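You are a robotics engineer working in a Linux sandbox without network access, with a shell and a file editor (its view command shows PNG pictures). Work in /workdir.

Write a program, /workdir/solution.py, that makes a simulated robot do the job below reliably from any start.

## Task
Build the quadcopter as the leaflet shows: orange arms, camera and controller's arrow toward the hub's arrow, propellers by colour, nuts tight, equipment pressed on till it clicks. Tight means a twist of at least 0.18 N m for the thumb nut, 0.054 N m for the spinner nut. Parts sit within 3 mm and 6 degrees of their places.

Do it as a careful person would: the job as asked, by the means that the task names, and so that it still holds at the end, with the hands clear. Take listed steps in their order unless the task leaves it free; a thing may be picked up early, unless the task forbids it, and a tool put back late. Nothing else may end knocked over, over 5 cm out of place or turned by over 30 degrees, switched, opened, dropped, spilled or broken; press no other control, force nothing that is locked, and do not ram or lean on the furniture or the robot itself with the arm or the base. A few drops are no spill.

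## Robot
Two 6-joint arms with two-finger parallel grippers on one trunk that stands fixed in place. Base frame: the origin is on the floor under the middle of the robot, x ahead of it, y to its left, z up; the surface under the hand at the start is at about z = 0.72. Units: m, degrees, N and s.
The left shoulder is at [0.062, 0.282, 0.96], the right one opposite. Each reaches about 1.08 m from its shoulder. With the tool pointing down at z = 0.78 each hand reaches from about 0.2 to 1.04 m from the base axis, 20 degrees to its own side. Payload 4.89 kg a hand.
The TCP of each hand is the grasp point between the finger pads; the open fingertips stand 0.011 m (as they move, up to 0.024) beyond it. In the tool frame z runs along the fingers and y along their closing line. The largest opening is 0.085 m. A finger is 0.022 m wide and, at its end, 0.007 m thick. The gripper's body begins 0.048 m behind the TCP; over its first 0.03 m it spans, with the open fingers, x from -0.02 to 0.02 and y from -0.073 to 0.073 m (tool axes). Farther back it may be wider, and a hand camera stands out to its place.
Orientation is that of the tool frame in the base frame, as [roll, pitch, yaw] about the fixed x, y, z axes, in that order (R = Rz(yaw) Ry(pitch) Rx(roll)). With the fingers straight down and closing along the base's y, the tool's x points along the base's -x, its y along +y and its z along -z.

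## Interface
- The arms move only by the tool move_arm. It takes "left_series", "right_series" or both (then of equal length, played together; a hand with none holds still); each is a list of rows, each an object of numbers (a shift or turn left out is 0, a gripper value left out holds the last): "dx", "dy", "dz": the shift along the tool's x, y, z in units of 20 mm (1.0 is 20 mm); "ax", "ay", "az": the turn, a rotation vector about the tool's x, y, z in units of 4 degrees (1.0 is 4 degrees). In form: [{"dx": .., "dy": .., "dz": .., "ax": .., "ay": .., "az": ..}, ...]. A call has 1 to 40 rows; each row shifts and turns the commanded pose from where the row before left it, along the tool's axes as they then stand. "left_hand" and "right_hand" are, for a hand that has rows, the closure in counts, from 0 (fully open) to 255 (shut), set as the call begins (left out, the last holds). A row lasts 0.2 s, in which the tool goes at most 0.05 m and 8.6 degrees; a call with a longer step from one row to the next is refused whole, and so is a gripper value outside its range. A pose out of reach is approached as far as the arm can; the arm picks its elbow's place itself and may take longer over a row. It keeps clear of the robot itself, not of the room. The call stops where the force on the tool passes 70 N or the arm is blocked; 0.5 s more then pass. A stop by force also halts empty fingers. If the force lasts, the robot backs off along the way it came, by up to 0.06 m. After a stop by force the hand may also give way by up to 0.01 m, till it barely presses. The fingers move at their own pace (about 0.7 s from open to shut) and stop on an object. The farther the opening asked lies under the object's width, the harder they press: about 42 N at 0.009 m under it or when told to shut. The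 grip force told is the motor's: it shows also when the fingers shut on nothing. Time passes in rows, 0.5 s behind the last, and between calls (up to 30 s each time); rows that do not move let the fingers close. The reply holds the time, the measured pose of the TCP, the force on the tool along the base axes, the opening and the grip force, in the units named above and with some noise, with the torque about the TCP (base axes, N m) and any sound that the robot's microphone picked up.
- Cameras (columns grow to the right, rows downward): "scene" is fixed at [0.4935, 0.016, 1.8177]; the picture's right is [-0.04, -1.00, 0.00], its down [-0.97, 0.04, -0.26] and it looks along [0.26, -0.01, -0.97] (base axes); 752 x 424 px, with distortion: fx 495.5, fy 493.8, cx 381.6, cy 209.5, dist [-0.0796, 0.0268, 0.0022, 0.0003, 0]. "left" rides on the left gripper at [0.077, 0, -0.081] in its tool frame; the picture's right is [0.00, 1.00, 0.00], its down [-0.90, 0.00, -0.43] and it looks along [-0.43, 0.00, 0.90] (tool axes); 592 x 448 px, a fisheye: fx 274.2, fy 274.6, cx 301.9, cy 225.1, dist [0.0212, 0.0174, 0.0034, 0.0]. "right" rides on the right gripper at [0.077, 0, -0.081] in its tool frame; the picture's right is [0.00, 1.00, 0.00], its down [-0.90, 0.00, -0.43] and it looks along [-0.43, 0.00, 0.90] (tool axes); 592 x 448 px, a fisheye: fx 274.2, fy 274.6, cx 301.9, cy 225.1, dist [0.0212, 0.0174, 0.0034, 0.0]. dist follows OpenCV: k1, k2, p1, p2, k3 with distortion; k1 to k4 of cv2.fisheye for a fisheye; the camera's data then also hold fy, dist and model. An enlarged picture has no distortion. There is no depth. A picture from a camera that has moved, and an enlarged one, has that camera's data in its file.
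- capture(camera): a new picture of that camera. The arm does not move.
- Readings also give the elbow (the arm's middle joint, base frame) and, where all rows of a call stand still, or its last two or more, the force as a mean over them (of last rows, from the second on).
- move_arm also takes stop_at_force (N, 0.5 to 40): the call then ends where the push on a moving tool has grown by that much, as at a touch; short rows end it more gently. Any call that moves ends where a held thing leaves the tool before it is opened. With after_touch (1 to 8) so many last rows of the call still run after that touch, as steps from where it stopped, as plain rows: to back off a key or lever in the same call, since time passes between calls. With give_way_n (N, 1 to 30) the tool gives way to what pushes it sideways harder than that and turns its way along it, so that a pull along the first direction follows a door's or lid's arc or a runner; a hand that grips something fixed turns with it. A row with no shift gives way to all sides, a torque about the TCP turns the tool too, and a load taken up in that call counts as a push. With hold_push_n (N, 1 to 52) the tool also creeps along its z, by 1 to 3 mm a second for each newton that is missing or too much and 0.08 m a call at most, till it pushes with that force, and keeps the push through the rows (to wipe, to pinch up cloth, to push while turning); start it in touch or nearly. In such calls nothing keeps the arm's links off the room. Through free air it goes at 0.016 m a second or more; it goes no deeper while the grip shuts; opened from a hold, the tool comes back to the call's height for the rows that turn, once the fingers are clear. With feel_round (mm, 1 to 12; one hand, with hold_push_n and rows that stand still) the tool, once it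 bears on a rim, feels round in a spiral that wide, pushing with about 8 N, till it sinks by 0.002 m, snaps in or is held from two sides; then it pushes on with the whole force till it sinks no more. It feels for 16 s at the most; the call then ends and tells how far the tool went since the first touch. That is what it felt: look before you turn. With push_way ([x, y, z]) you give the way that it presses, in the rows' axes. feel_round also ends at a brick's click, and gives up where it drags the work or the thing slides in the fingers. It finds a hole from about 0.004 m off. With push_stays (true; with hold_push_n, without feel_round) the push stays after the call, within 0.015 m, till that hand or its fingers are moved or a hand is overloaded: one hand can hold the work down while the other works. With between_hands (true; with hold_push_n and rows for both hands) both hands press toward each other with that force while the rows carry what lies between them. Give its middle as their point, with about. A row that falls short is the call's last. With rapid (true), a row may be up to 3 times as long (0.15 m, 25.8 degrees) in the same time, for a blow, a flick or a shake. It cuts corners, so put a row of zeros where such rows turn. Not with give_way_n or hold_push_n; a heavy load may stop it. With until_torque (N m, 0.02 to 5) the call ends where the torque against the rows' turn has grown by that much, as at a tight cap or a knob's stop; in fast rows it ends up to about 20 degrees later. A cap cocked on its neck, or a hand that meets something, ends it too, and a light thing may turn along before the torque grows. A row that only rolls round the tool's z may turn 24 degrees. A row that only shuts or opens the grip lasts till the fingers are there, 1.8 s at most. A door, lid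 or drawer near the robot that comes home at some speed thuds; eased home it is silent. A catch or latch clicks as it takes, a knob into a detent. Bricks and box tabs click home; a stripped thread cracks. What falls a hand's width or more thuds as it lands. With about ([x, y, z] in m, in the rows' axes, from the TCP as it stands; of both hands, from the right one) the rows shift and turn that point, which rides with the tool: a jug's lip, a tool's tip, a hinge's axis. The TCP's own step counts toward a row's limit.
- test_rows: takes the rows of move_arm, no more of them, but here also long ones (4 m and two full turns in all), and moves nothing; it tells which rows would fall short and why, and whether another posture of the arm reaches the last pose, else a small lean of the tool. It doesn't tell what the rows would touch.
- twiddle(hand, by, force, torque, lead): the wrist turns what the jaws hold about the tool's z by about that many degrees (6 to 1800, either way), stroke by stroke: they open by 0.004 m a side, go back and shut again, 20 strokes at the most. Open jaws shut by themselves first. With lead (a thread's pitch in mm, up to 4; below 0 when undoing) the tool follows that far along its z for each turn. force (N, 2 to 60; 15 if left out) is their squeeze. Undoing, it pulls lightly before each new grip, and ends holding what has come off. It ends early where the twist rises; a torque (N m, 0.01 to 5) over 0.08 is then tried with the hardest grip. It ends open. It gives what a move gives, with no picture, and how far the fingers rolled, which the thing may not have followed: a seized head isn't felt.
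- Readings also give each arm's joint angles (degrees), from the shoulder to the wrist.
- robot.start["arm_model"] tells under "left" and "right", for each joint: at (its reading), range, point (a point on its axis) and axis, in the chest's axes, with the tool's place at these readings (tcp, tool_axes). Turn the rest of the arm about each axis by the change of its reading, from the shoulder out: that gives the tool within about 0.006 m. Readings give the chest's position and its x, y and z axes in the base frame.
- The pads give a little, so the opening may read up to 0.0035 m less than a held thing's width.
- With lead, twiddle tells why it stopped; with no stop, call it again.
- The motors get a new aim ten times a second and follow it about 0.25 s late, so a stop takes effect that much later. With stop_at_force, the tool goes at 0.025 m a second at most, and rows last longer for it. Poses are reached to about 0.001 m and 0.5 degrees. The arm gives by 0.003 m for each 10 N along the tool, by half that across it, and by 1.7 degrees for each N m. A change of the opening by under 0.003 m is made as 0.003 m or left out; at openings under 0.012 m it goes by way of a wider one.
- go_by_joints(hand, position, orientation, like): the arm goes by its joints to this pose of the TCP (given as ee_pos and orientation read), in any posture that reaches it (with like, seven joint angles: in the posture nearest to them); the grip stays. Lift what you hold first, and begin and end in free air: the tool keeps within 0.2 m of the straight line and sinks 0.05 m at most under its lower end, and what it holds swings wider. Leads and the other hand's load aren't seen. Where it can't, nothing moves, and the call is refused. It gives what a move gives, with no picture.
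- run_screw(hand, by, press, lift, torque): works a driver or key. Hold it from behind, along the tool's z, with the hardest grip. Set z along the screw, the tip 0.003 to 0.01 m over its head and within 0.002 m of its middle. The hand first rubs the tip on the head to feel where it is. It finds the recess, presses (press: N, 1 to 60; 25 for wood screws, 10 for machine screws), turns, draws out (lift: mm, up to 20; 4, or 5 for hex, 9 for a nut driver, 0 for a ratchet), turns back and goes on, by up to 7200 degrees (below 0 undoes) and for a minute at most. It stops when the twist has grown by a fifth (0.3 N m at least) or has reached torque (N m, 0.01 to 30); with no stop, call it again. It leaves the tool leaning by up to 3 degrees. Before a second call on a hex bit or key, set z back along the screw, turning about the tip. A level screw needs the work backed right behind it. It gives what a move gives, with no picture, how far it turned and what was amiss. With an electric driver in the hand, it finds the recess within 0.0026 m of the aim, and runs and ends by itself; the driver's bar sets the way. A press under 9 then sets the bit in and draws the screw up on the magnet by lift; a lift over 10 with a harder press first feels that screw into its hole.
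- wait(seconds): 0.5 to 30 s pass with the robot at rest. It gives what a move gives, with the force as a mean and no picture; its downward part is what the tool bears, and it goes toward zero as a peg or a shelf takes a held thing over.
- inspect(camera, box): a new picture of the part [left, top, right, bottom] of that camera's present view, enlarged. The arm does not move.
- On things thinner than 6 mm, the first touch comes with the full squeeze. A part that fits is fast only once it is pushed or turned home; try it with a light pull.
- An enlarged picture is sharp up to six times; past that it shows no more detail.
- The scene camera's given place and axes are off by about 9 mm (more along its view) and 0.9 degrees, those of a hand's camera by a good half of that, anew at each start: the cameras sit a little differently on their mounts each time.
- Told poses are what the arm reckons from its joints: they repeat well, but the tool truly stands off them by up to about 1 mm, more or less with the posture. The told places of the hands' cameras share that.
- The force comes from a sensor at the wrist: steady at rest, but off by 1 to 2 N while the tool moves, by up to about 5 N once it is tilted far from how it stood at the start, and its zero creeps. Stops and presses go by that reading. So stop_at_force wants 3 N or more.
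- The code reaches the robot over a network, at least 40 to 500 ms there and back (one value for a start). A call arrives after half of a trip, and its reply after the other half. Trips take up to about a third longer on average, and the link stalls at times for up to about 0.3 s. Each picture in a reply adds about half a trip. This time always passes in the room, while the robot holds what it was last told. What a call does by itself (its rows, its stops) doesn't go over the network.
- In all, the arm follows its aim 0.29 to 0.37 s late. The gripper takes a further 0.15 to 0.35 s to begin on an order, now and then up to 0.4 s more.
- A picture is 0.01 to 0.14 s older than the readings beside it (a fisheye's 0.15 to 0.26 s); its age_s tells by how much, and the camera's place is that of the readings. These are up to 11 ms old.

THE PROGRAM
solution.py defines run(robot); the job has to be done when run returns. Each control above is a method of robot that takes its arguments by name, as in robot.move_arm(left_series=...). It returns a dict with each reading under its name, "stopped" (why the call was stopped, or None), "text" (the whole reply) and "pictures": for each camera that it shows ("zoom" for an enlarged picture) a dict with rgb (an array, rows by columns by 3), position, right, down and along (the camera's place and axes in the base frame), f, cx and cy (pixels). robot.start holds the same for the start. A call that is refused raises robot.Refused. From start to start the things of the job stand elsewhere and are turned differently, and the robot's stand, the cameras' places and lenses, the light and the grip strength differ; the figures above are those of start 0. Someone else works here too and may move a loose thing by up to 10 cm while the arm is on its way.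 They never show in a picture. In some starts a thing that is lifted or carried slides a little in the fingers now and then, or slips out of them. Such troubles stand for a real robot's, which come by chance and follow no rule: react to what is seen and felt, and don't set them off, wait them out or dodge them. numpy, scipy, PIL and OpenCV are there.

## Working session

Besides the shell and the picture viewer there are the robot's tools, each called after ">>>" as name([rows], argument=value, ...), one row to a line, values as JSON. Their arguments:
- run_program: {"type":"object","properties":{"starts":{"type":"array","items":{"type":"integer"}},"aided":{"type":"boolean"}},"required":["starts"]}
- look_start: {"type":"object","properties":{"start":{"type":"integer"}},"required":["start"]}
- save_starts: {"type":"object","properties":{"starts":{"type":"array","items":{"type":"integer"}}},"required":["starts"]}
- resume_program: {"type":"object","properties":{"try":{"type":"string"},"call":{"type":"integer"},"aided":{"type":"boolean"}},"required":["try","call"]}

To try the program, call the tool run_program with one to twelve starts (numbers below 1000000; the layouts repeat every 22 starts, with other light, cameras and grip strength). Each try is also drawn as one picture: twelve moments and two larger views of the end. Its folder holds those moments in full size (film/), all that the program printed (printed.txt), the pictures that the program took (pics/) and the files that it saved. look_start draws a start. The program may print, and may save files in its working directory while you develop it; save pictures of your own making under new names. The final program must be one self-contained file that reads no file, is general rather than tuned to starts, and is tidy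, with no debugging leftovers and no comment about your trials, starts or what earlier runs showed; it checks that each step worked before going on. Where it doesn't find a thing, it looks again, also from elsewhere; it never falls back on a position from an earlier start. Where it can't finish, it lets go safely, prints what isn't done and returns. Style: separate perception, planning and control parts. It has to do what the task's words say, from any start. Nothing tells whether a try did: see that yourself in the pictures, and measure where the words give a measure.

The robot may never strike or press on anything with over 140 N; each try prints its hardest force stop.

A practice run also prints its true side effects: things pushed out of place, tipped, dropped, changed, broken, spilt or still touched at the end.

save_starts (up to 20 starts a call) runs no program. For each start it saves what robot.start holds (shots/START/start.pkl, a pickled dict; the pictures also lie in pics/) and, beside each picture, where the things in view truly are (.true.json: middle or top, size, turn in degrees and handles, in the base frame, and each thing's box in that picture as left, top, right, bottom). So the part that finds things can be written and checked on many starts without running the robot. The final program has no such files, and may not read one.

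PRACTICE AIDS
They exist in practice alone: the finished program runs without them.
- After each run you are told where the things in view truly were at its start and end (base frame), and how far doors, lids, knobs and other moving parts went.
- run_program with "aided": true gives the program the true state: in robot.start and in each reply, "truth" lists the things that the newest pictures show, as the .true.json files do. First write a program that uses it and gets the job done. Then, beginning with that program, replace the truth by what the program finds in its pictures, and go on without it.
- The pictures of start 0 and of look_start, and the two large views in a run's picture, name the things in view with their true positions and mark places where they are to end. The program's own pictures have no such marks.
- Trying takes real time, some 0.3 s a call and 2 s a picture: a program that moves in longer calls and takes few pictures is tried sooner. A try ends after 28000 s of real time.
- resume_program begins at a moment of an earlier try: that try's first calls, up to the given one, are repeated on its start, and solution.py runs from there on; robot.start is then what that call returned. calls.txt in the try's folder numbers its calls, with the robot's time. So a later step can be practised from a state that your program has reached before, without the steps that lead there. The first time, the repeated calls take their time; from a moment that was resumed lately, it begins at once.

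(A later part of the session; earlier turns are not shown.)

```bash
cd /workdir && cat src/h_build.py
```

```text
# ======================================================================================
# Control: looking, and moving parts about
# ======================================================================================

SURVEY = ((0.50, 0.33, 0), (0.74, 0.36, 0), (0.82, 0.36, 22), (0.76, 0.10, 8), (0.52, 0.08, 0))


class Handler:
    """Works with one hand at a time, while the other waits at its home."""

    def __init__(self, robot):
        self.hands, self.refused = {side: Hand(robot, side) for side in SIDES}, robot.Refused
        self.linkages = {side: hand.linkage for side, hand in self.hands.items()}
        self.bench, self.site, self.lost, self.surveys, self.bad_grips = Bench(), None, True, 0, []
        for hand, other in itertools.permutations(self.hands.values()):
            hand.linkage.keep_off = np.vstack([other.linkage.solve(other.home)[2][0], other.home[:3, 3]])

    def terrain(self, *without):
        return Terrain(self.bench.bodies(*without), self.bench.leftovers)

    def travel(self, hand, goal, opening=None):
        """Takes a hand, with what it holds, round all obstacles to a pose."""
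        terrain, wide = self.terrain(hand.hold and hand.hold.thing), max(hand.opening, opening or 0)
        load = carry(hand.hold.pose, load_points(hand.hold.thing.kind)) if hand.hold else np.zeros((0, 3))
        for stops in ([hand.pose, goal], [hand.pose, shift(0.1, -0.3 * hand.home[1, 3], -0.05) @ hand.home, goal]):
            paths = [plan_path(hand.linkage, terrain, A, B, wide, load) for A, B in zip(stops, stops[1:])]
            if all(path is not None for path in paths):
                return hand.follow(np.concatenate(paths), opening)
        raise Setback(f'there is no free way for the {hand.side} hand')

    def park(self, hand):
        if hand.is_at(hand.home):
            return
        if hand.pose[2, 3] > 0.95 and self.bench.leaflet is None:
            hand.move(hand.home, opening=WIDEST)
        else:
            self.travel(hand, hand.home, WIDEST)

    def engage(self, side):
        """The hand that is to work, once the other is out of its way."""
        self.park(next(hand for hand in self.hands.values() if hand.side != side))
        return self.hands[side]

    def survey(self):
        """Looks the whole table over with both hands' cameras, from other places each time."""
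        offset = np.array([-0.02, 0.04, -0.02]) * (self.surveys % 3)
        self.surveys += 1
        views = {side: [] for side in SIDES}
        for side, sign in zip(SIDES, (1, -1)):
            hand = self.engage(side)
            self.park(hand)
            for x, y, lean in SURVEY:
                hand.move(shift(([x, y, 1.0] + offset) * [1, sign, 1]) @ turn(Y, -lean) @ DOWN, opening=WIDEST)
                views[side].append(hand.look_round())
            hand.move(hand.home)
        if not self.bench.take_stock(sum(views.values(), [])):
            raise Setback('the leaflet or the build is not to be seen', lost=True)
        fresh = [side for side in SIDES if self.hands[side].mount is CAMERA_MOUNT]
        for side in fresh:
            self.calibrate(self.engage(side))
            for view in views[side]:
                view.camera = view.tool @ self.hands[side].mount
        if fresh:
            self.bench.take_stock(sum(views.values(), []))
        self.lost = False

    def calibrate(self, hand):
        """Finds where a hand's camera truly sits, by looking at the hub from several sides."""
        hub = next((thing for thing in self.bench.loose if thing.kind is HUB), None)
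        if hub is None:
            raise Setback('the hub is not to be seen', lost=True)
        views = []
        for tool in varied_views(hand.linkage, self.terrain(), hub.middle, 0.21, hand.joints, 5, turning=0.8)[0]:
            self.travel(hand, tool, WIDEST)
            views.append(hand.look_at(hub.middle, 75 * MM))
        mount, T, fit = fit_mount(views, HUB.shape, hub.pose) if len(views) > 2 else (None, None, 0)
        if fit < 0.45:
            raise Setback(f'the {hand.side} camera does not show the hub as it should', lost=True)
        hand.mount, hub.pose = mount, T

    def examine(self, thing):
        """Finds how a part lies from two close pictures; a part that is not there is struck off."""
        terrain, radius = self.terrain(), thing.kind.shape.radius + 15 * MM
        above = np.r_[thing.middle[:2], TABLE + terrain.near[cell_of(thing.middle)] + 2 * MM]
        plans = {side: varied_views(hand.linkage, terrain, above, 0.15 + radius / 2, hand.joints, 2, turning=0)
                 for side, hand in self.hands.items()}
        hand, views = self.engage(min(plans, key=lambda side: plans[side][1])), []
        for tool in plans[hand.side][0]:
            self.travel(hand, tool, WIDEST)
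            views.append(hand.look_at(thing.middle, radius))
        T, fit = identify(views, thing.kind, thing.pose, self.bench.bodies(thing)) if views else (None, 0)
        if fit < SEEN or agreement(views[-1:], thing.kind.shape, T, self.bench.bodies(thing), 2.0) < SEEN:
            self.bench.loose.remove(thing)
            self.bench.mistaken.append((thing.kind, thing.middle))
        else:
            self.bench.learn(thing, T)

    def plan(self, thing, goals, costs, seating=False, askew=False):
        """A transfer of a part to one of the goals, unlike those that have failed; or None."""
        terrain = self.terrain(thing)
        options = (transfer for transfer in transfers(thing, goals, costs, self.linkages, terrain, seating, askew)
                   if not any(is_near(transfer.tool_for(thing.pose), tool, 6 * MM, 20) for tool in self.bad_grips))
        return first_workable(thing, options, self.linkages, terrain, {side: hand.home for side, hand in self.hands.items()})

    def neighbours(self, thing):
        """The other loose parts with their gaps to a part, the nearest first."""
        distances = distance_to(footprint(*thing.body))
        gaps = [(distances[cell_of(carry(other.pose, other.kind.shape.wire))].min(), other)
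                for other in self.bench.loose if other is not thing]
        return sorted(gaps, key=lambda pair: pair[0])

    def size_up(self, thing):
        """Makes sure how a part and those close to it lie."""
        for other in [other for gap, other in self.neighbours(thing) if gap < 30 * MM] + [thing]:
            if not other.examined:
                self.examine(other)
        if not thing.examined:
            raise Setback(f'the {thing.kind.name} is not where it was seen', lost=True)

    def take(self, thing, transfer):
        """Picks a part up.  Gives the hand that holds it."""
        hand, kind = self.engage(transfer.side), thing.kind
        self.travel(hand, backed(transfer.tool_for(thing.pose), LOOK_BACK), transfer.opening)
        view = hand.look_at(thing.middle, kind.shape.radius + 8 * MM)
        slack = (2 * MM, 2 * MM, 0.05 * MM, 0.05, 0.05, 2)
        T, fit = track([view], kind.shape, thing.pose, slack, self.bench.bodies(thing), 4 * MM, 3)
        thing.examined = False
        if fit < SEEN:
            raise Setback(f'the {kind.name} is not where it was seen')
        thing.pose, tool = T, transfer.tool_for(T)
        hand.move(backed(tool, 35 * MM), step=15 * MM)
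        if hand.feel(tool, step=5 * MM, force=6) > 2.5 * MM:
            self.bad_grips.append(tool)
            hand.back_off()
            raise Setback(f'the fingers met something on their way to the {kind.name}')
        missed = (inverse(tool) @ hand.pose)[:3, 3] * [1, 0, 1]
        hand.set_fingers(0)
        hold = Hold(thing, shift(-missed) @ inverse(transfer.grip), max(transfer.width, hand.opening))
        widest = transfer.opening if transfer.skew else transfer.width + 2 * MM
        if not (transfer.width - 4.5 * MM < hand.opening < widest and self.sight_grip(hand, hold)):
            self.bad_grips.append(tool)
            hand.set_fingers(transfer.opening)
            hand.back_off()
            raise Setback(f'the fingers did not close on the {kind.name} as they should')
        hand.hold = hold
        hand.move(shift(0, 0, LIFT) @ hand.pose, step=10 * MM)
        return hand

    def sight_grip(self, hand, hold):
        """Corrects the pose of a part in the fingers before it is lifted.  Tells whether it is seen there."""
        shape, T = hold.thing.kind.shape, hand.pose @ hold.pose
        view = hand.look_at(carry(T, shape.middle), shape.radius + 8 * MM)
        found, fit = track([view], shape, T, (2 * MM, 2 * MM, 0.3 * MM, 0.7, 0.7, 2), self.bench.bodies(hold.thing), 2.5 * MM, 4)
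        hold.pose = inverse(hand.pose) @ found
        return fit > SEEN

    def sight_held(self, hand, view):
        """Corrects the pose of a carried part by a picture.  Tells whether it still sits well in the fingers."""
        hold, down = hand.hold, -hand.pose[2, :3]
        pads = hand.pose @ shift(0, 0, tip_reach(hold.width) - 5 * MM) @ turn(Y, bearing([down[2], down[0]]))
        found, fit = track_held(view, hold.thing.kind.shape, hand.pose @ hold.pose, pads, self.bench.bodies(hold.thing))
        if fit > SEEN:
            hold.pose = inverse(hand.pose) @ found
        return fit > 2 * SEEN

    def set_down(self, hand, goal):
        """Puts a held part on the table."""
        hold, shape = hand.hold, hand.hold.thing.kind.shape
        self.travel(hand, shift(0, 0, LIFT) @ goal @ inverse(hold.pose))
        self.sight_held(hand, hand.look_at(carry(goal, shape.middle) + LIFT * Z, shape.radius + 8 * MM))
        tool = goal @ inverse(hold.pose)
        hand.move(shift(0, 0, LIFT - 5 * MM) @ tool)
        if hand.feel(shift(0, 0, 10 * MM) @ tool, step=5 * MM, force=6) > 3 * MM or hand.lower(tool) > 9 * MM:
            self.bench.leftovers[footprint(shape, goal)] = LIFT
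            hand.move(shift(0, 0, LIFT) @ hand.pose, step=10 * MM)
            raise Setback(f'something lies where the {hold.thing.kind.name} was to be put', lost=True)
        hold.thing.pose = goal
        hand.release()
        hand.back_off()

    def free_spots(self, thing):
        occupied = self.bench.leftovers > 0
        for body in self.bench.bodies(thing) + ([] if self.site is None else [(whole_shape(), self.site)]):
            occupied = occupied | footprint(*body)
        return free_spots(occupied, self.bench.table, thing.kind.shape.radius, self.site[:3, 3])

    def relocate(self, thing, rests, facing, askew):
        """Moves a part to a free spot, where it is to lie in one of some ways.  Tells whether that can be done."""
        spots = self.free_spots(thing)
        transfer = rests and spots and self.plan(thing, *resting_goals(thing, rests, spots, facing), askew=askew)
        if transfer:
            self.set_down(self.take(thing, transfer), transfer.goal)
        return bool(transfer)

    def stage(self, thing, facing=None, make_room=True):
        """Moves a part to where it is easier to take: upright if that can be, else more so, else as it lies."""
        self.size_up(thing)
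        rests = thing.kind.rests
        better = [rest for rest in rests[1:] if tilt_of(rest) < tilt_of(thing.pose) - 30]
        same = min(rests, key=lambda rest: abs(tilt_of(rest) - tilt_of(thing.pose)))
        choices = ((rests[:1], False), (better, False), ([same], True))
        if any(self.relocate(thing, choice, facing, askew) for choice, askew in choices):
            return
        near = [other for gap, other in self.neighbours(thing) if gap < 60 * MM]
        if not (make_room and near):
            raise Setback(f'there is no way to take the {thing.kind.name}', lost=True)
        self.stage(near[0], make_room=False)

    def put_away(self, hand):
        """Sets a held part down on a free spot, turning it as little as can be."""
        thing, T = hand.hold.thing, hand.pose @ hand.hold.pose
        rests = [rest @ twin for rest in thing.kind.rests for twin in thing.kind.twins()]
        rest = min(rests, key=lambda rest: angle_between(rest[2, :3], T[2, :3]))
        goals, costs = resting_goals(thing, [rest], self.free_spots(thing), None)
        tools, terrain = goals @ inverse(hand.hold.pose), self.terrain(thing)
        joints, spare = terrain.postures(hand.linkage, tools)
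        costs = costs + strain(joints, spare) + abs(joints - hand.joints).max(1) / 60 + lean_cost(tools) + 100 * (spare < 3)
        self.set_down(hand, goals[costs.argmin()])


# ======================================================================================
# Control: the building steps
# ======================================================================================

RUN_DOWN, STROKE = 2040.0, 60.0


class Builder(Handler):
    def choose(self, kind):
        """The loose part of a kind that lies best."""
        things = [thing for thing in self.bench.loose if thing.kind is kind]
        if not things:
            raise Setback(f'no {kind.name} is to be seen', lost=True)
        middle = np.zeros(3) if self.site is None else self.site[:3, 3]
        return min(things, key=lambda thing: length(thing.middle - middle))

    def clear_site(self):
        """Chooses where to build, and takes away what lies there."""
        hub = self.choose(HUB)
        others = [thing for thing in self.bench.loose if thing is not hub]
        if self.site is None:
            fixed = (self.bench.leftovers > 0) | footprint(LEAFLET, self.bench.leaflet)
            self.site = choose_site(fixed, others, self.bench.table, self.linkages)
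        distances = distance_to(footprint(whole_shape(), self.site))
        for _ in range(3 * len(others)):
            in_way = [thing for thing in self.bench.loose if thing is not hub
                      and distances[footprint(*thing.body)].min() < 22 * MM]
            if not in_way:
                break
            self.stage(in_way[0])

    def build_in(self, step):
        """Does one step of the leaflet and checks it."""
        if step.carrier is None:
            self.clear_site()
        thing = self.choose(step.kind)
        for _ in range(5):
            self.size_up(thing)
            frame = self.bench.part(step.carrier).pose if step.carrier else self.site
            seats = frame @ step.seat @ np.array(step.kind.twins())
            transfer = self.plan(thing, seats, np.zeros(len(seats)), seating=True)
            if transfer:
                break
            self.stage(thing, bearing(seats[0, :3, 0]))
        else:
            raise Setback(f'there is no way to put the {step.kind.name} on', lost=True)
        hand = self.take(thing, transfer)
        if step.carrier is None:
            self.set_down(hand, self.site)
            self.size_up(thing)
            if tilt_of(thing.pose) > 3 or length(thing.middle[:2] - self.site[:2, 3]) > 10 * MM:
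                raise Setback('the hub does not stand where it was put')
        else:
            seat = inverse(frame) @ transfer.goal
            self.seat(hand, step, seat)
            self.confirm(hand, thing, step, seat)
        self.bench.loose.remove(thing)
        self.bench.built.append(thing)
        self.bench.mistaken, self.bad_grips, thing.step = [], [], step

    def aim(self, hand, step, seat, gap, reach):
        """Looks at the held part and its seat from a gap above it.  Gives the tool's pose with the part seated."""
        hold, carrier = hand.hold, self.bench.part(step.carrier)
        focus = step.kind.shape.middle * Z
        view = hand.look_at([carry(hand.pose @ hold.pose, focus), carry(carrier.pose @ seat, focus)], step.kind.focus + gap / 3)
        firm = self.sight_held(hand, view)
        if not self.bench.sight_anchors(view, step, [(step.kind.shape, hand.pose @ hold.pose)], reach):
            raise Setback('the build is not where it was', lost=True)
        if not firm:
            raise Setback(f'the {step.kind.name} sits badly in the fingers')
        return carrier.pose @ seat @ inverse(hold.pose)

    def seat(self, hand, step, seat):
        """Puts the held part on its seat, makes it fast and lets go."""
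        kind, thing, carrier = step.kind, hand.hold.thing, self.bench.part(step.carrier)
        touch = kind.thread.travel if kind.thread else 0.8 * MM if kind.snaps else 0.0
        self.travel(hand, shift(0, 0, kind.hover + LIFT) @ carrier.pose @ seat @ inverse(hand.hold.pose))
        tool = self.aim(hand, step, seat, kind.hover + LIFT, 10 * MM)
        for offset in (0, MM, -MM):
            hand.feel(shift(0, 0, kind.hover + 4 * MM) @ tool, step=5 * MM, force=6)
            tool = self.aim(hand, step, seat, kind.hover, 2.5 * MM) @ shift(offset, 0, 0)
            hand.move(shift(0, 0, kind.hover) @ tool)
            if hand.lower(tool) - touch < (1.6 * MM if kind.snaps else 2.5 * MM):
                break
            hand.move(shift(0, 0, kind.hover) @ hand.pose, step=5 * MM)
        else:
            raise Setback(f'the {kind.name} does not go onto its seat')
        thing.pose = carrier.pose @ seat
        if kind.thread:
            self.screw_on(hand, kind.thread)
        elif kind.snaps:
            self.snap_on(hand, thing)
        else:
            hand.release()
        hand.back_off()

    def snap_on(self, hand, thing):
        """Presses a part home in the grip; if it slides there before it clicks, with the shut fingertips."""
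        clicked = hand.press(26)
        hand.release()
        if not clicked:
            top = thing.kind.shape.from_above(thing.pose, CELL)[0][:, 2].max()
            over = shift(0, 0, top + tip_reach(0) - hand.pose[2, 3]) @ hand.pose
            hand.move(shift(0, 0, 12 * MM) @ over, step=10 * MM)
            hand.set_fingers(0)
            hand.lower(over)
            if not hand.press(45):
                print(f'No click was heard from the {thing.kind.name}, though it was pressed hard.')

    def screw_on(self, hand, thread):
        """Runs a nut down its thread and tightens it."""
        hold, hand.hold, start = hand.hold, None, hand.pose
        turned, loose = 0.0, hold.width + RELEASE_OPENING
        for _ in range(3):
            turned += hand.twiddle(RUN_DOWN / 3, thread.pitch)
            stiff, at = hand.stopped, shift(0, 0, -thread.pitch * MM * turned / 360) @ start
            hand.move(at)
            if stiff:
                break
        for _ in range(12 if turned > 0.75 * RUN_DOWN else 0):
            hand.move(at @ turn(Z, -STROKE / 2), opening=loose)
            hand.set_fingers(0)
            tight = hand.wring(STROKE, thread.torque)
            hand.set_fingers(loose)
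            if tight:
                return
        hand.move(at)
        hand.twiddle(-min(turned + 360, 1800), thread.pitch)
        hand.set_fingers(0)
        hand.hold = hold
        hand.move(shift(0, 0, LIFT) @ start, step=5 * MM)
        raise Setback(f'the {hold.thing.kind.name} did not run down its thread')

    def confirm(self, hand, thing, step, seat):
        """Checks by a picture that a part sits in its place."""
        kind, carrier = step.kind, self.bench.part(step.carrier)
        hand.set_fingers(WIDEST)
        view = hand.look_at(thing.middle, max(kind.shape.radius, 35 * MM) + 15 * MM)
        self.bench.sight_anchors(view, step, [thing.body], 3 * MM)
        thing.pose, fit = track([view], kind.shape, carrier.pose @ seat, (2 * MM, 2 * MM, 0.4 * MM, 0.4, 0.4, 4),
                                self.bench.bodies(thing), 3 * MM, 6)
        off = inverse(carrier.pose @ seat) @ thing.pose
        if fit < SEEN or length(off[:2, 3]) > 2.5 * MM or (step.number < 8 and kind.fold and abs(bearing(off[:3, 0])) > 5):
            raise Setback(f'the {kind.name} does not sit in its place')

    def let_go(self):
        """Leaves nothing in the hands."""
        for hand in self.hands.values():
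            if hand.hold:
                self.put_away(hand)

    def do(self, step):
        self.let_go()
        if self.lost:
            self.survey()
        self.build_in(step)

    def finish(self):
        self.let_go()
        for hand in self.hands.values():
            self.park(hand)

    def persist(self, task, name, tries):
        """Takes a task up again after each setback.  Tells whether it was done."""
        for _ in range(tries):
            try:
                task()
                return True
            except (Setback, self.refused) as setback:
                self.lost |= getattr(setback, 'lost', True)
                print(f'{name}: {setback}.')
        return False


def run(robot):
    builder = Builder(robot)
    for step in STEPS:
        if not builder.persist(functools.partial(builder.do, step), f'Step {step.number}', 10):
            break
    builder.persist(builder.finish, 'Finishing', 4)
    undone = STEPS[len(builder.bench.built):]
    if undone:
        print('Not done: ' + ', '.join(f'{step.kind.name} (step {step.number})' for step in undone) + '.')
```

```bash
cd /workdir && cat src/c_view.py src/dd_bench.py
```

```text
# ======================================================================================
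# Perception: pictures, edges and pose fitting
# ======================================================================================

def to_lab(rgb):
    """Lightness and colour, weighted so that shadows count for less than a change of colour."""
    return cv2.cvtColor(np.asarray(rgb, np.float32) / 255, cv2.COLOR_RGB2Lab) * np.float32([1, 1.6, 1.6])


LAB = to_lab([list(COLOURS.values())])[0]


def sample(image, pixels):
    flat = np.float32(pixels).reshape(-1, 2)
    padded = np.zeros((-(-len(flat) // 1024) * 1024, 2), np.float32)
    padded[:len(flat)] = flat
    found = cv2.remap(image, padded.reshape(-1, 1024, 2), None, cv2.INTER_LINEAR, borderMode=cv2.BORDER_REPLICATE)
    return found.reshape((-1,) + image.shape[2:])[:len(flat)].reshape(pixels.shape[:-1] + image.shape[2:])


class View:
    """A picture with its lens and its camera's pose (axes: right, down, along)."""

    def __init__(self, picture, tool, mount, blockers=()):
        self.rgb = np.asarray(picture['rgb'])
        self.tool, self.camera, self.blockers = tool, tool @ mount, list(blockers)
        self.f = np.array([picture['f'], picture.get('fy', picture['f'])])
        self.centre = np.array([picture['cx'], picture['cy']])
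        self.fisheye = np.asarray(picture['dist']) if picture.get('model') == 'fisheye' else None
        self.size, self.gradients = np.array(self.rgb.shape[1::-1]), {}

    def lab(self):
        return cv2.GaussianBlur(to_lab(self.rgb), (0, 0), 0.7)

    def slopes(self, blur):
        """The picture's gradients after blurring by some pixels, scaled so that a step keeps its strength."""
        blur = max(round(blur), 1.6)
        if blur not in self.gradients:
            soft = cv2.GaussianBlur(self.lab, (0, 0), blur)
            self.gradients[blur] = [cv2.Sobel(soft, -1, 1 - k, k) * (blur / 12.8) for k in (0, 1)]
        return self.gradients[blur]

    @property
    def origin(self):
        return self.camera[:3, 3]

    @property
    def grid(self):
        return np.mgrid[:self.size[0], :self.size[1]].T

    def bend(self, angle):
        return angle * np.polyval(np.r_[self.fisheye[::-1], 1.0], angle ** 2)

    def project(self, points):
        P = carry(inverse(self.camera), points)
        if self.fisheye is None:
            return P[..., :2] / np.maximum(P[..., 2:], 1e-4) * self.f + self.centre
        r = np.maximum(np.linalg.norm(P[..., :2], axis=-1, keepdims=True), 1e-9)
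        return P[..., :2] / r * self.bend(np.arctan2(r, P[..., 2:])) * self.f + self.centre

    def rays(self, pixels):
        m = (np.asarray(pixels, float) - self.centre) / self.f
        if self.fisheye is None:
            local = unit(np.concatenate([m, np.ones_like(m[..., :1])], -1))
        else:
            angles = np.linspace(0, 1.6, 400)
            a = np.interp(np.linalg.norm(m, axis=-1, keepdims=True), self.bend(angles), angles)
            local = np.concatenate([unit(m) * np.sin(a), np.cos(a)], -1)
        return local @ self.camera[:3, :3].T

    def on_level(self, pixels, z):
        rays = self.rays(pixels)
        return self.origin + rays * (z - self.origin[2]) / np.minimum(rays[..., 2:], -1e-3)

    def inside(self, pixels, margin=3):
        ok = ((pixels >= margin) & (pixels <= self.size - 1 - margin)).all(-1)
        if self.fisheye is not None:
            ok &= np.linalg.norm((pixels - self.centre) / self.f, axis=-1) < 1.08
        return ok

    def pixel_size(self, point):
        """The length that one pixel covers at a point."""
        way = np.asarray(point) - self.origin
        across = unit(np.cross(way, self.camera[:3, 0])) * MM
        return MM / length(self.project(point + across) - self.project(point))


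class Outline:
    """Points on the edges of a placed shape that a view shows, and the picture's edges near them."""

    def __init__(self, view, shape, T, others=(), spacing=4.0):
        self.view = view
        eye = carry(inverse(T), view.origin)
        a, b = shape.points[shape.ends[:, 0]], shape.points[shape.ends[:, 1]]
        facing = (shape.sides * (eye - a)[:, None]).sum(2) > 0
        edges = np.nonzero((facing[:, 0] != facing[:, 1]) | (facing[:, 0] & shape.sharp))[0]
        spans = np.linalg.norm(view.project(carry(T, a[edges])) - view.project(carry(T, b[edges])), axis=1)
        run = np.r_[0, np.cumsum(np.minimum(spans, 900))]
        marks = np.arange(spacing / 2, run[-1], spacing)
        k = np.searchsorted(run, marks) - 1
        edge, share = edges[k], ((marks - run[k]) / (run[k + 1] - run[k]))[:, None]
        local = a[edge] * (1 - share) + b[edge] * share
        shown = view.inside(view.project(carry(T, local)), 5)
        edge, share, local = edge[shown], share[shown], local[shown]

        points = carry(T, local)
        sight = points - view.origin
        depth = np.linalg.norm(sight, axis=1)
        along = unit(b[edge] - a[edge]) @ T[:3, :3].T
        pixel = view.pixel_size(carry(T, shape.middle))
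        aside = unit(np.cross(along, sight)) * pixel * 1.2
        bodies = [(shape, T)] + list(others) + view.blockers
        far, colour, normal, owner = (np.stack(np.split(m, 2)) for m in cast(
            bodies, view.origin, unit(np.vstack([sight - aside, sight + aside]))))
        far = np.minimum(far, 9.0)
        near = 7 * pixel + np.where(shape.sharp[edge], 0.3, 2.5) * MM
        own = ((owner == 0) & (abs(far - depth) < near)).any(0)
        free = far.min(0) > depth - near
        painted = colour[0] != colour[1]
        folded = ((normal[0] * normal[1]).sum(1) < 0.8) | (abs(far[0] - far[1]) > 12 * pixel + MM)
        keep = own & free & (painted | folded)

        self.edge, self.share, self.local = edge[keep], share[keep], local[keep]
        self.pixels = view.project(points[keep])
        tangent = unit(view.project(points[keep] + along[keep] * 1e-4) - self.pixels)
        self.normal = tangent[:, ::-1] * [1, -1]
        self.normal *= np.sign(((view.project(points[keep] + aside[keep]) - self.pixels) * self.normal).sum(1))[:, None]
        self.colours, self.owners = colour[:, keep], owner[:, keep]
        self.weight = np.where(painted[keep], 1.0, 0.4)
        change = LAB[self.colours[1]] - LAB[self.colours[0]]
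        self.change = unit(change)
        self.sure = np.clip(np.linalg.norm(change, axis=1) / 40, 0, 1) * (self.colours != COLOUR['steel']).all(0)
        self.found = self.strength = None

    def __len__(self):
        return len(self.local)

    def response(self, reach, step=1.0):
        """How much the picture looks like each edge, at offsets across it."""
        offsets = np.arange(-reach - 2 * step, reach + 2.5 * step, step)
        line = self.pixels[:, None] + self.normal[:, None] * offsets[None, :, None]
        tangent = (self.normal[:, ::-1] * [1, -1])[:, None]
        profile = sum(sample(self.view.lab, line + k * tangent) for k in (-1.2, 0, 1.2)) / 3
        slope = (profile[:, 2:] - profile[:, :-2]) / (2 * step)
        size = np.linalg.norm(slope, axis=2)
        agree = (slope * self.change[:, None]).sum(2) / (size + 1e-6)
        return offsets[1:-1], size * (1 - 0.45 * self.sure[:, None] * (1 - agree)) * self.view.inside(line[:, 1:-1], 1)

    def search(self, reach):
        """Keeps the three best edges of the picture across each point."""
        offsets, r = self.response(max(reach, 2), 0.5 if reach <= 4 else 1.0)
        left, mid, right = r[:, :-2], r[:, 1:-1], r[:, 2:]
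        peaks = np.where((mid > left) & (mid >= right) & (mid > 1.2), mid, 0)
        best = np.argsort(-peaks, axis=1)[:, :3]
        l, m, r = (np.take_along_axis(v, best, 1) for v in (left, mid, right))
        fine = np.clip(0.5 * (l - r) / np.minimum(l - 2 * m + r, -1e-6), -0.5, 0.5)
        self.found = offsets[1:-1][best] + fine * (offsets[1] - offsets[0])
        peak = np.take_along_axis(peaks, best, 1)
        self.strength = peak / (peak + 4) * np.sqrt(peak / (peak[:, :1] + 1e-6))

    def across(self, T, camera=None):
        """How far each point lies across its edge from where it was sampled."""
        points = carry(T if camera is None else self.view.camera @ inverse(camera) @ T, self.local)
        return ((self.view.project(points) - self.pixels) * self.normal).sum(1)

    def match(self, at, spread):
        """The miss of each point to its likeliest picture edge, and a weight for it."""
        miss = at[:, None] - self.found
        weight = self.strength / (1 + (miss / spread) ** 2) ** 2
        best = weight.argmax(1)[:, None]
        return np.take_along_axis(miss, best, 1)[:, 0], np.take_along_axis(weight, best, 1)[:, 0] * self.weight


def settle(outlines, place, slack, spread, start, rounds=5):
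    """Robust least squares for the unknowns x; place(x, k) gives outline k's pose and camera.

    slack is each unknown's spread about zero.  Gives x and its covariance.
    """
    x, n = np.array(start, float), len(slack)
    slopes = [np.stack([(o.across(*place(x + 1e-5 * e, k)) - o.across(*place(x, k))) / 1e-5 for e in np.eye(n)], 1)
              for k, o in enumerate(outlines)]
    for r in range(rounds):
        H, g = np.diag(1 / np.square(slack)), x / np.square(slack)
        for k, (o, J) in enumerate(zip(outlines, slopes)):
            miss, weight = o.match(o.across(*place(x, k)), spread * (1.6 - 0.9 * r / (rounds - 1)))
            weight = weight / (4 * max(spread, 1.0) ** 2)
            H, g = H + J.T @ (J * weight[:, None]), g + J.T @ (weight * miss)
        x = x - np.linalg.solve(H, g)
    return x, np.linalg.inv(H)


def hunt(views, shape, T, poses, others=(), blur=0.0):
    """The pose, of many near T, at which the shape's outline lies best on the pictures' edges, and its score."""
    total, count = np.zeros(len(poses)), 8.0
    for view in views:
        pixel = view.pixel_size(carry(T, shape.middle))
        outline = Outline(view, shape, T, others, max(7.0, blur / pixel))
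        if len(outline):
            pixels = view.project(outline.local @ poses[:, :3, :3].transpose(0, 2, 1) + poses[:, None, :3, 3])
            slope = sum(sample(g, pixels) * outline.normal[:, k, None] for k, g in enumerate(view.slopes(blur / pixel)))
            size = np.linalg.norm(slope, axis=2)
            size *= 1 - 0.45 * outline.sure * (1 - (slope * outline.change).sum(2) / (size + 1e-6))
            total += (size / (size + 3) * outline.weight * view.inside(pixels, 0)).sum(1)
            count += outline.weight.sum()
    return poses[total.argmax()], total.max() / count


def refine(views, shape, T, slack, others=(), reaches=(10, 5, 3), frame=np.eye(4)):
    """Fits a pose to the pictures' edges.  slack: its spread along and about the frame's axes (m, degrees)."""
    pivot = pose(frame[:3, :3], carry(T, shape.middle))
    back, x = inverse(pivot) @ T, np.zeros(6)
    for reach in reaches:
        outlines = [Outline(view, shape, pivot @ nudge(x) @ back, others) for view in views]
        outlines = [outline for outline in outlines if len(outline)]
        for outline in outlines:
            outline.search(reach)
        x, _ = settle(outlines, lambda x, k: (pivot @ nudge(x) @ back, None),
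                      np.r_[slack[:3], np.radians(slack[3:])], reach / 2.5, x)
    return pivot @ nudge(x) @ back


def agreement(views, shape, T, others=(), spread=1.2):
    """The share of the shape's outline that lies on the pictures' edges."""
    hits, total = 0.0, 0.0
    for view in views:
        outline = Outline(view, shape, T, others)
        if len(outline):
            outline.search(3)
            hits, total = hits + outline.match(np.zeros(len(outline)), spread)[1].sum(), total + outline.weight.sum()
    return hits / (total + 3)


def shifted(T, reach, count, frame=np.eye(4), yaws=(0,), centre=None):
    """Poses on a grid round T, across the frame's z, turned about it as well."""
    grid, centre = np.linspace(-reach, reach, count), T[:3, 3] if centre is None else centre
    moves = np.array([shift(frame[:3, :3] @ [x, y, 0]) for x in grid for y in grid])
    return np.concatenate([moves @ about(centre, turn(frame[:3, 2], yaw)) @ T for yaw in yaws])


def track(views, shape, T, slack, others, reach, yaw=0.0, frame=np.eye(4)):
    """Follows a shape from about T to where the pictures show it.  Gives its pose and their agreement."""
    poses = shifted(T, reach, 13, frame, np.linspace(-yaw, yaw, 5) if yaw else (0,), carry(T, shape.middle))
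    T = refine(views, shape, hunt(views, shape, T, poses, others, reach / 12)[0], slack, others, frame=frame)
    return T, agreement(views, shape, T, others, 2.0)


def track_held(view, shape, T, pads, others):
    """Follows a held shape, which sits about as at T or has sagged and tipped between the pads.

    pads: a frame between them, with y across the jaws and z as near to downward as they allow.
    """
    firm, fit = track([view], shape, T, (1.5 * MM, 0.7 * MM, 0.3 * MM, 0.7, 1.2, 1.5), others, 2.5 * MM, 4, pads)
    roll = turn(Z, rotation_vector(inverse(pads) @ firm @ inverse(T) @ pads)[2])
    poses = np.array([pads @ shift(x * MM, 0, z * MM) @ turn(Y, pitch) @ roll @ inverse(pads) @ T
                      for x in (-0.5, 0, 0.5) for z in np.arange(0, 7, 0.4) for pitch in np.arange(-12, 12.5, 1.5)])
    sagged = refine([view], shape, hunt([view], shape, T, poses, others, 0.25 * MM)[0],
                    (0.3 * MM, 0.7 * MM, 2 * MM, 0.7, 4, 1.5), others, frame=pads)
    sagged_fit = agreement([view], shape, sagged, others, 2.0)
    sag = (inverse(pads) @ sagged @ inverse(T) @ pads)[2, 3]
    return (sagged, sagged_fit) if sag > 1.2 * MM and sagged_fit > fit - 0.02 else (firm, fit)


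def fit_mount(views, shape, T):
    """Finds where a hand's camera truly sits, from pictures of a level shape taken from several sides.

    Gives the camera's pose on the hand, the shape's pose, and how well the two explain the pictures.
    """
    sightings = []
    for view in views:
        tries = [shift(view.camera[:3, 2] * depth * MM) @ T for depth in (-14, 0, 14)]
        tries = [hunt([view], shape, P, shifted(P, 16 * MM, 23, view.camera, (-4, 0, 4)))[0] for P in tries]
        tries = [refine([view], shape, P, (8 * MM,) * 3 + (1, 1, 3)) for P in tries]
        sightings.append(inverse(view.camera) @ max(tries, key=lambda P: agreement([view], shape, P)))
    slack = np.r_[[10 * MM] * 3, np.radians([1, 1, 1]), 30 * MM, 30 * MM, 0.7 * MM, np.radians([0.15, 0.15, 10])]

    def misses(x):
        gaps = [inverse(T @ nudge(x[6:])) @ view.tool @ CAMERA_MOUNT @ nudge(x[:6]) @ seen
                for view, seen in zip(views, sightings)]
        return np.r_[np.ravel([np.r_[gap[:3, 3] / MM, rotation_vector(gap) * 2] for gap in gaps]), x / slack]

    x = least_squares(misses, np.zeros(12), x_scale=slack, loss='soft_l1').x
    for reach in (6, 3):
        for view in views:
            view.camera = view.tool @ CAMERA_MOUNT @ nudge(x[:6])
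        outlines = [Outline(view, shape, T @ nudge(x[6:])) for view in views]
        for outline in outlines:
            outline.search(reach)
        x, _ = settle(outlines, lambda x, k: (T @ nudge(x[6:]), views[k].tool @ CAMERA_MOUNT @ nudge(x[:6])),
                      slack, reach / 2.5, x)
    return CAMERA_MOUNT @ nudge(x[:6]), T @ nudge(x[6:]), agreement(views, shape, T @ nudge(x[6:]), spread=2.0)


# ======================================================================================
# Perception: what is known of the bench
# ======================================================================================

SEEN = 0.17


@dataclasses.dataclass(eq=False)
class Thing:
    """One part.  step is set once it is built in; examined tells that its pose comes from close pictures."""
    kind: Kind
    pose: np.ndarray
    step: Step = None
    examined: bool = False

    @property
    def body(self):
        return self.kind.shape, self.pose

    @property
    def middle(self):
        return carry(self.pose, self.kind.shape.middle)


def joined(things):
    """Some things as one shape, in the frame of the first."""
    if len(things) == 1:
        return things[0].kind.shape
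    return Shape([solid.moved(inverse(things[0].pose) @ thing.pose) for thing in things for solid in thing.kind.shape.solids])


class Bench:
    """The table, the leaflet, the wooden rests and the parts.  built lists the parts of the build, the hub first."""

    def __init__(self):
        self.table = self.leaflet = self.leftovers = None
        self.built, self.loose, self.mistaken = [], [], []

    def part(self, step):
        return next((thing for thing in self.built if thing.step is step), None)

    def bodies(self, *without):
        return [(LEAFLET, self.leaflet)] + [thing.body for thing in self.built + self.loose if thing not in without]

    def take_stock(self, views):
        """Finds everything anew in pictures of the whole table.  Tells whether the leaflet and the build were found."""
        chart = Chart(views)
        leaflet = find_leaflet(chart)
        if leaflet is None:
            return False
        chart.cover(LEAFLET, leaflet)
        if self.built and not self.find_build(chart):
            return False
        self.loose, self.table, self.leaflet = [], chart.table, leaflet
        kinds = [step.kind for step in STEPS if not self.part(step)]
        for kind in sorted(kinds, key=lambda kind: -len(kind.shape.from_above(np.eye(4), CELL)[0])):
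            T = find(chart, kind, [place for other, place in self.mistaken if other is kind])
            if T is not None:
                chart.cover(kind.shape, T)
                self.loose.append(Thing(kind, T))
        self.leftovers = chart.leftovers()
        for thing in self.loose:
            if thing.kind is DECK and thing.middle[2] > TABLE + 14 * MM:
                self.leftovers = np.maximum(self.leftovers, footprint(*thing.body) * 0.1 * MM)
        return True

    def learn(self, thing, T):
        """Notes a part's exact pose.  The wood that the deck rests on is no higher than its underside."""
        thing.pose, thing.examined = T, True
        if thing.kind is DECK and tilt_of(T) < 30:
            near = grown(footprint(*thing.body), 22 * MM)
            under = T[2, 3] - TABLE - (cell_points(near)[:, :2] - T[:2, 3]) @ T[:2, 2] / T[2, 2]
            self.leftovers[near] = np.minimum(self.leftovers[near], np.maximum(under - 0.5 * MM, 0.1 * MM))

    def find_build(self, chart):
        shape, T = joined(self.built), self.built[0].pose
        slack = (3 * MM, 3 * MM, 0.4 * MM, 0.1, 0.1, 3)
        found, fit = track(nearest_views(chart.views, T[:3, 3]), shape, T, slack, chart.covered, 8 * MM, 5)
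        if fit < 2 * SEEN:
            found = find(chart, Kind('build', shape, 1, [], 0), least=0.15)
            if found is None or tilt_of(found) > 5:
                return False
        self.correct(self.built, found @ inverse(T))
        chart.cover(shape, found)
        return True

    @staticmethod
    def correct(things, motion):
        for thing in things:
            thing.pose = motion @ thing.pose

    def anchors(self, step):
        """The parts that show where a step's seat is; the deck hides its carrier, so the arms stand in."""
        return list(self.built) if step.kind is DECK else [self.part(step.carrier)]

    def sight_anchors(self, view, step, covers, reach):
        """Corrects the build's pose by a picture in which other bodies may cover it.  Tells whether it is there."""
        anchors = self.anchors(step)
        T, on_arm = anchors[0].pose, anchors[0].kind in (ORANGE_ARM, BLACK_ARM)
        others = covers + [thing.body for thing in self.built if thing not in anchors]
        found, fit = track([view], joined(anchors), T, (2 * MM, 2 * MM, 0.4 * MM, 0.1, 0.1, 2), others, reach, reach / 0.002)
        if fit > SEEN:
            riders = [thing for thing in self.built if not on_arm or step.carrier in (thing.step, thing.step.carrier)]
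            self.correct(riders, found @ inverse(T))
        return fit > SEEN
```

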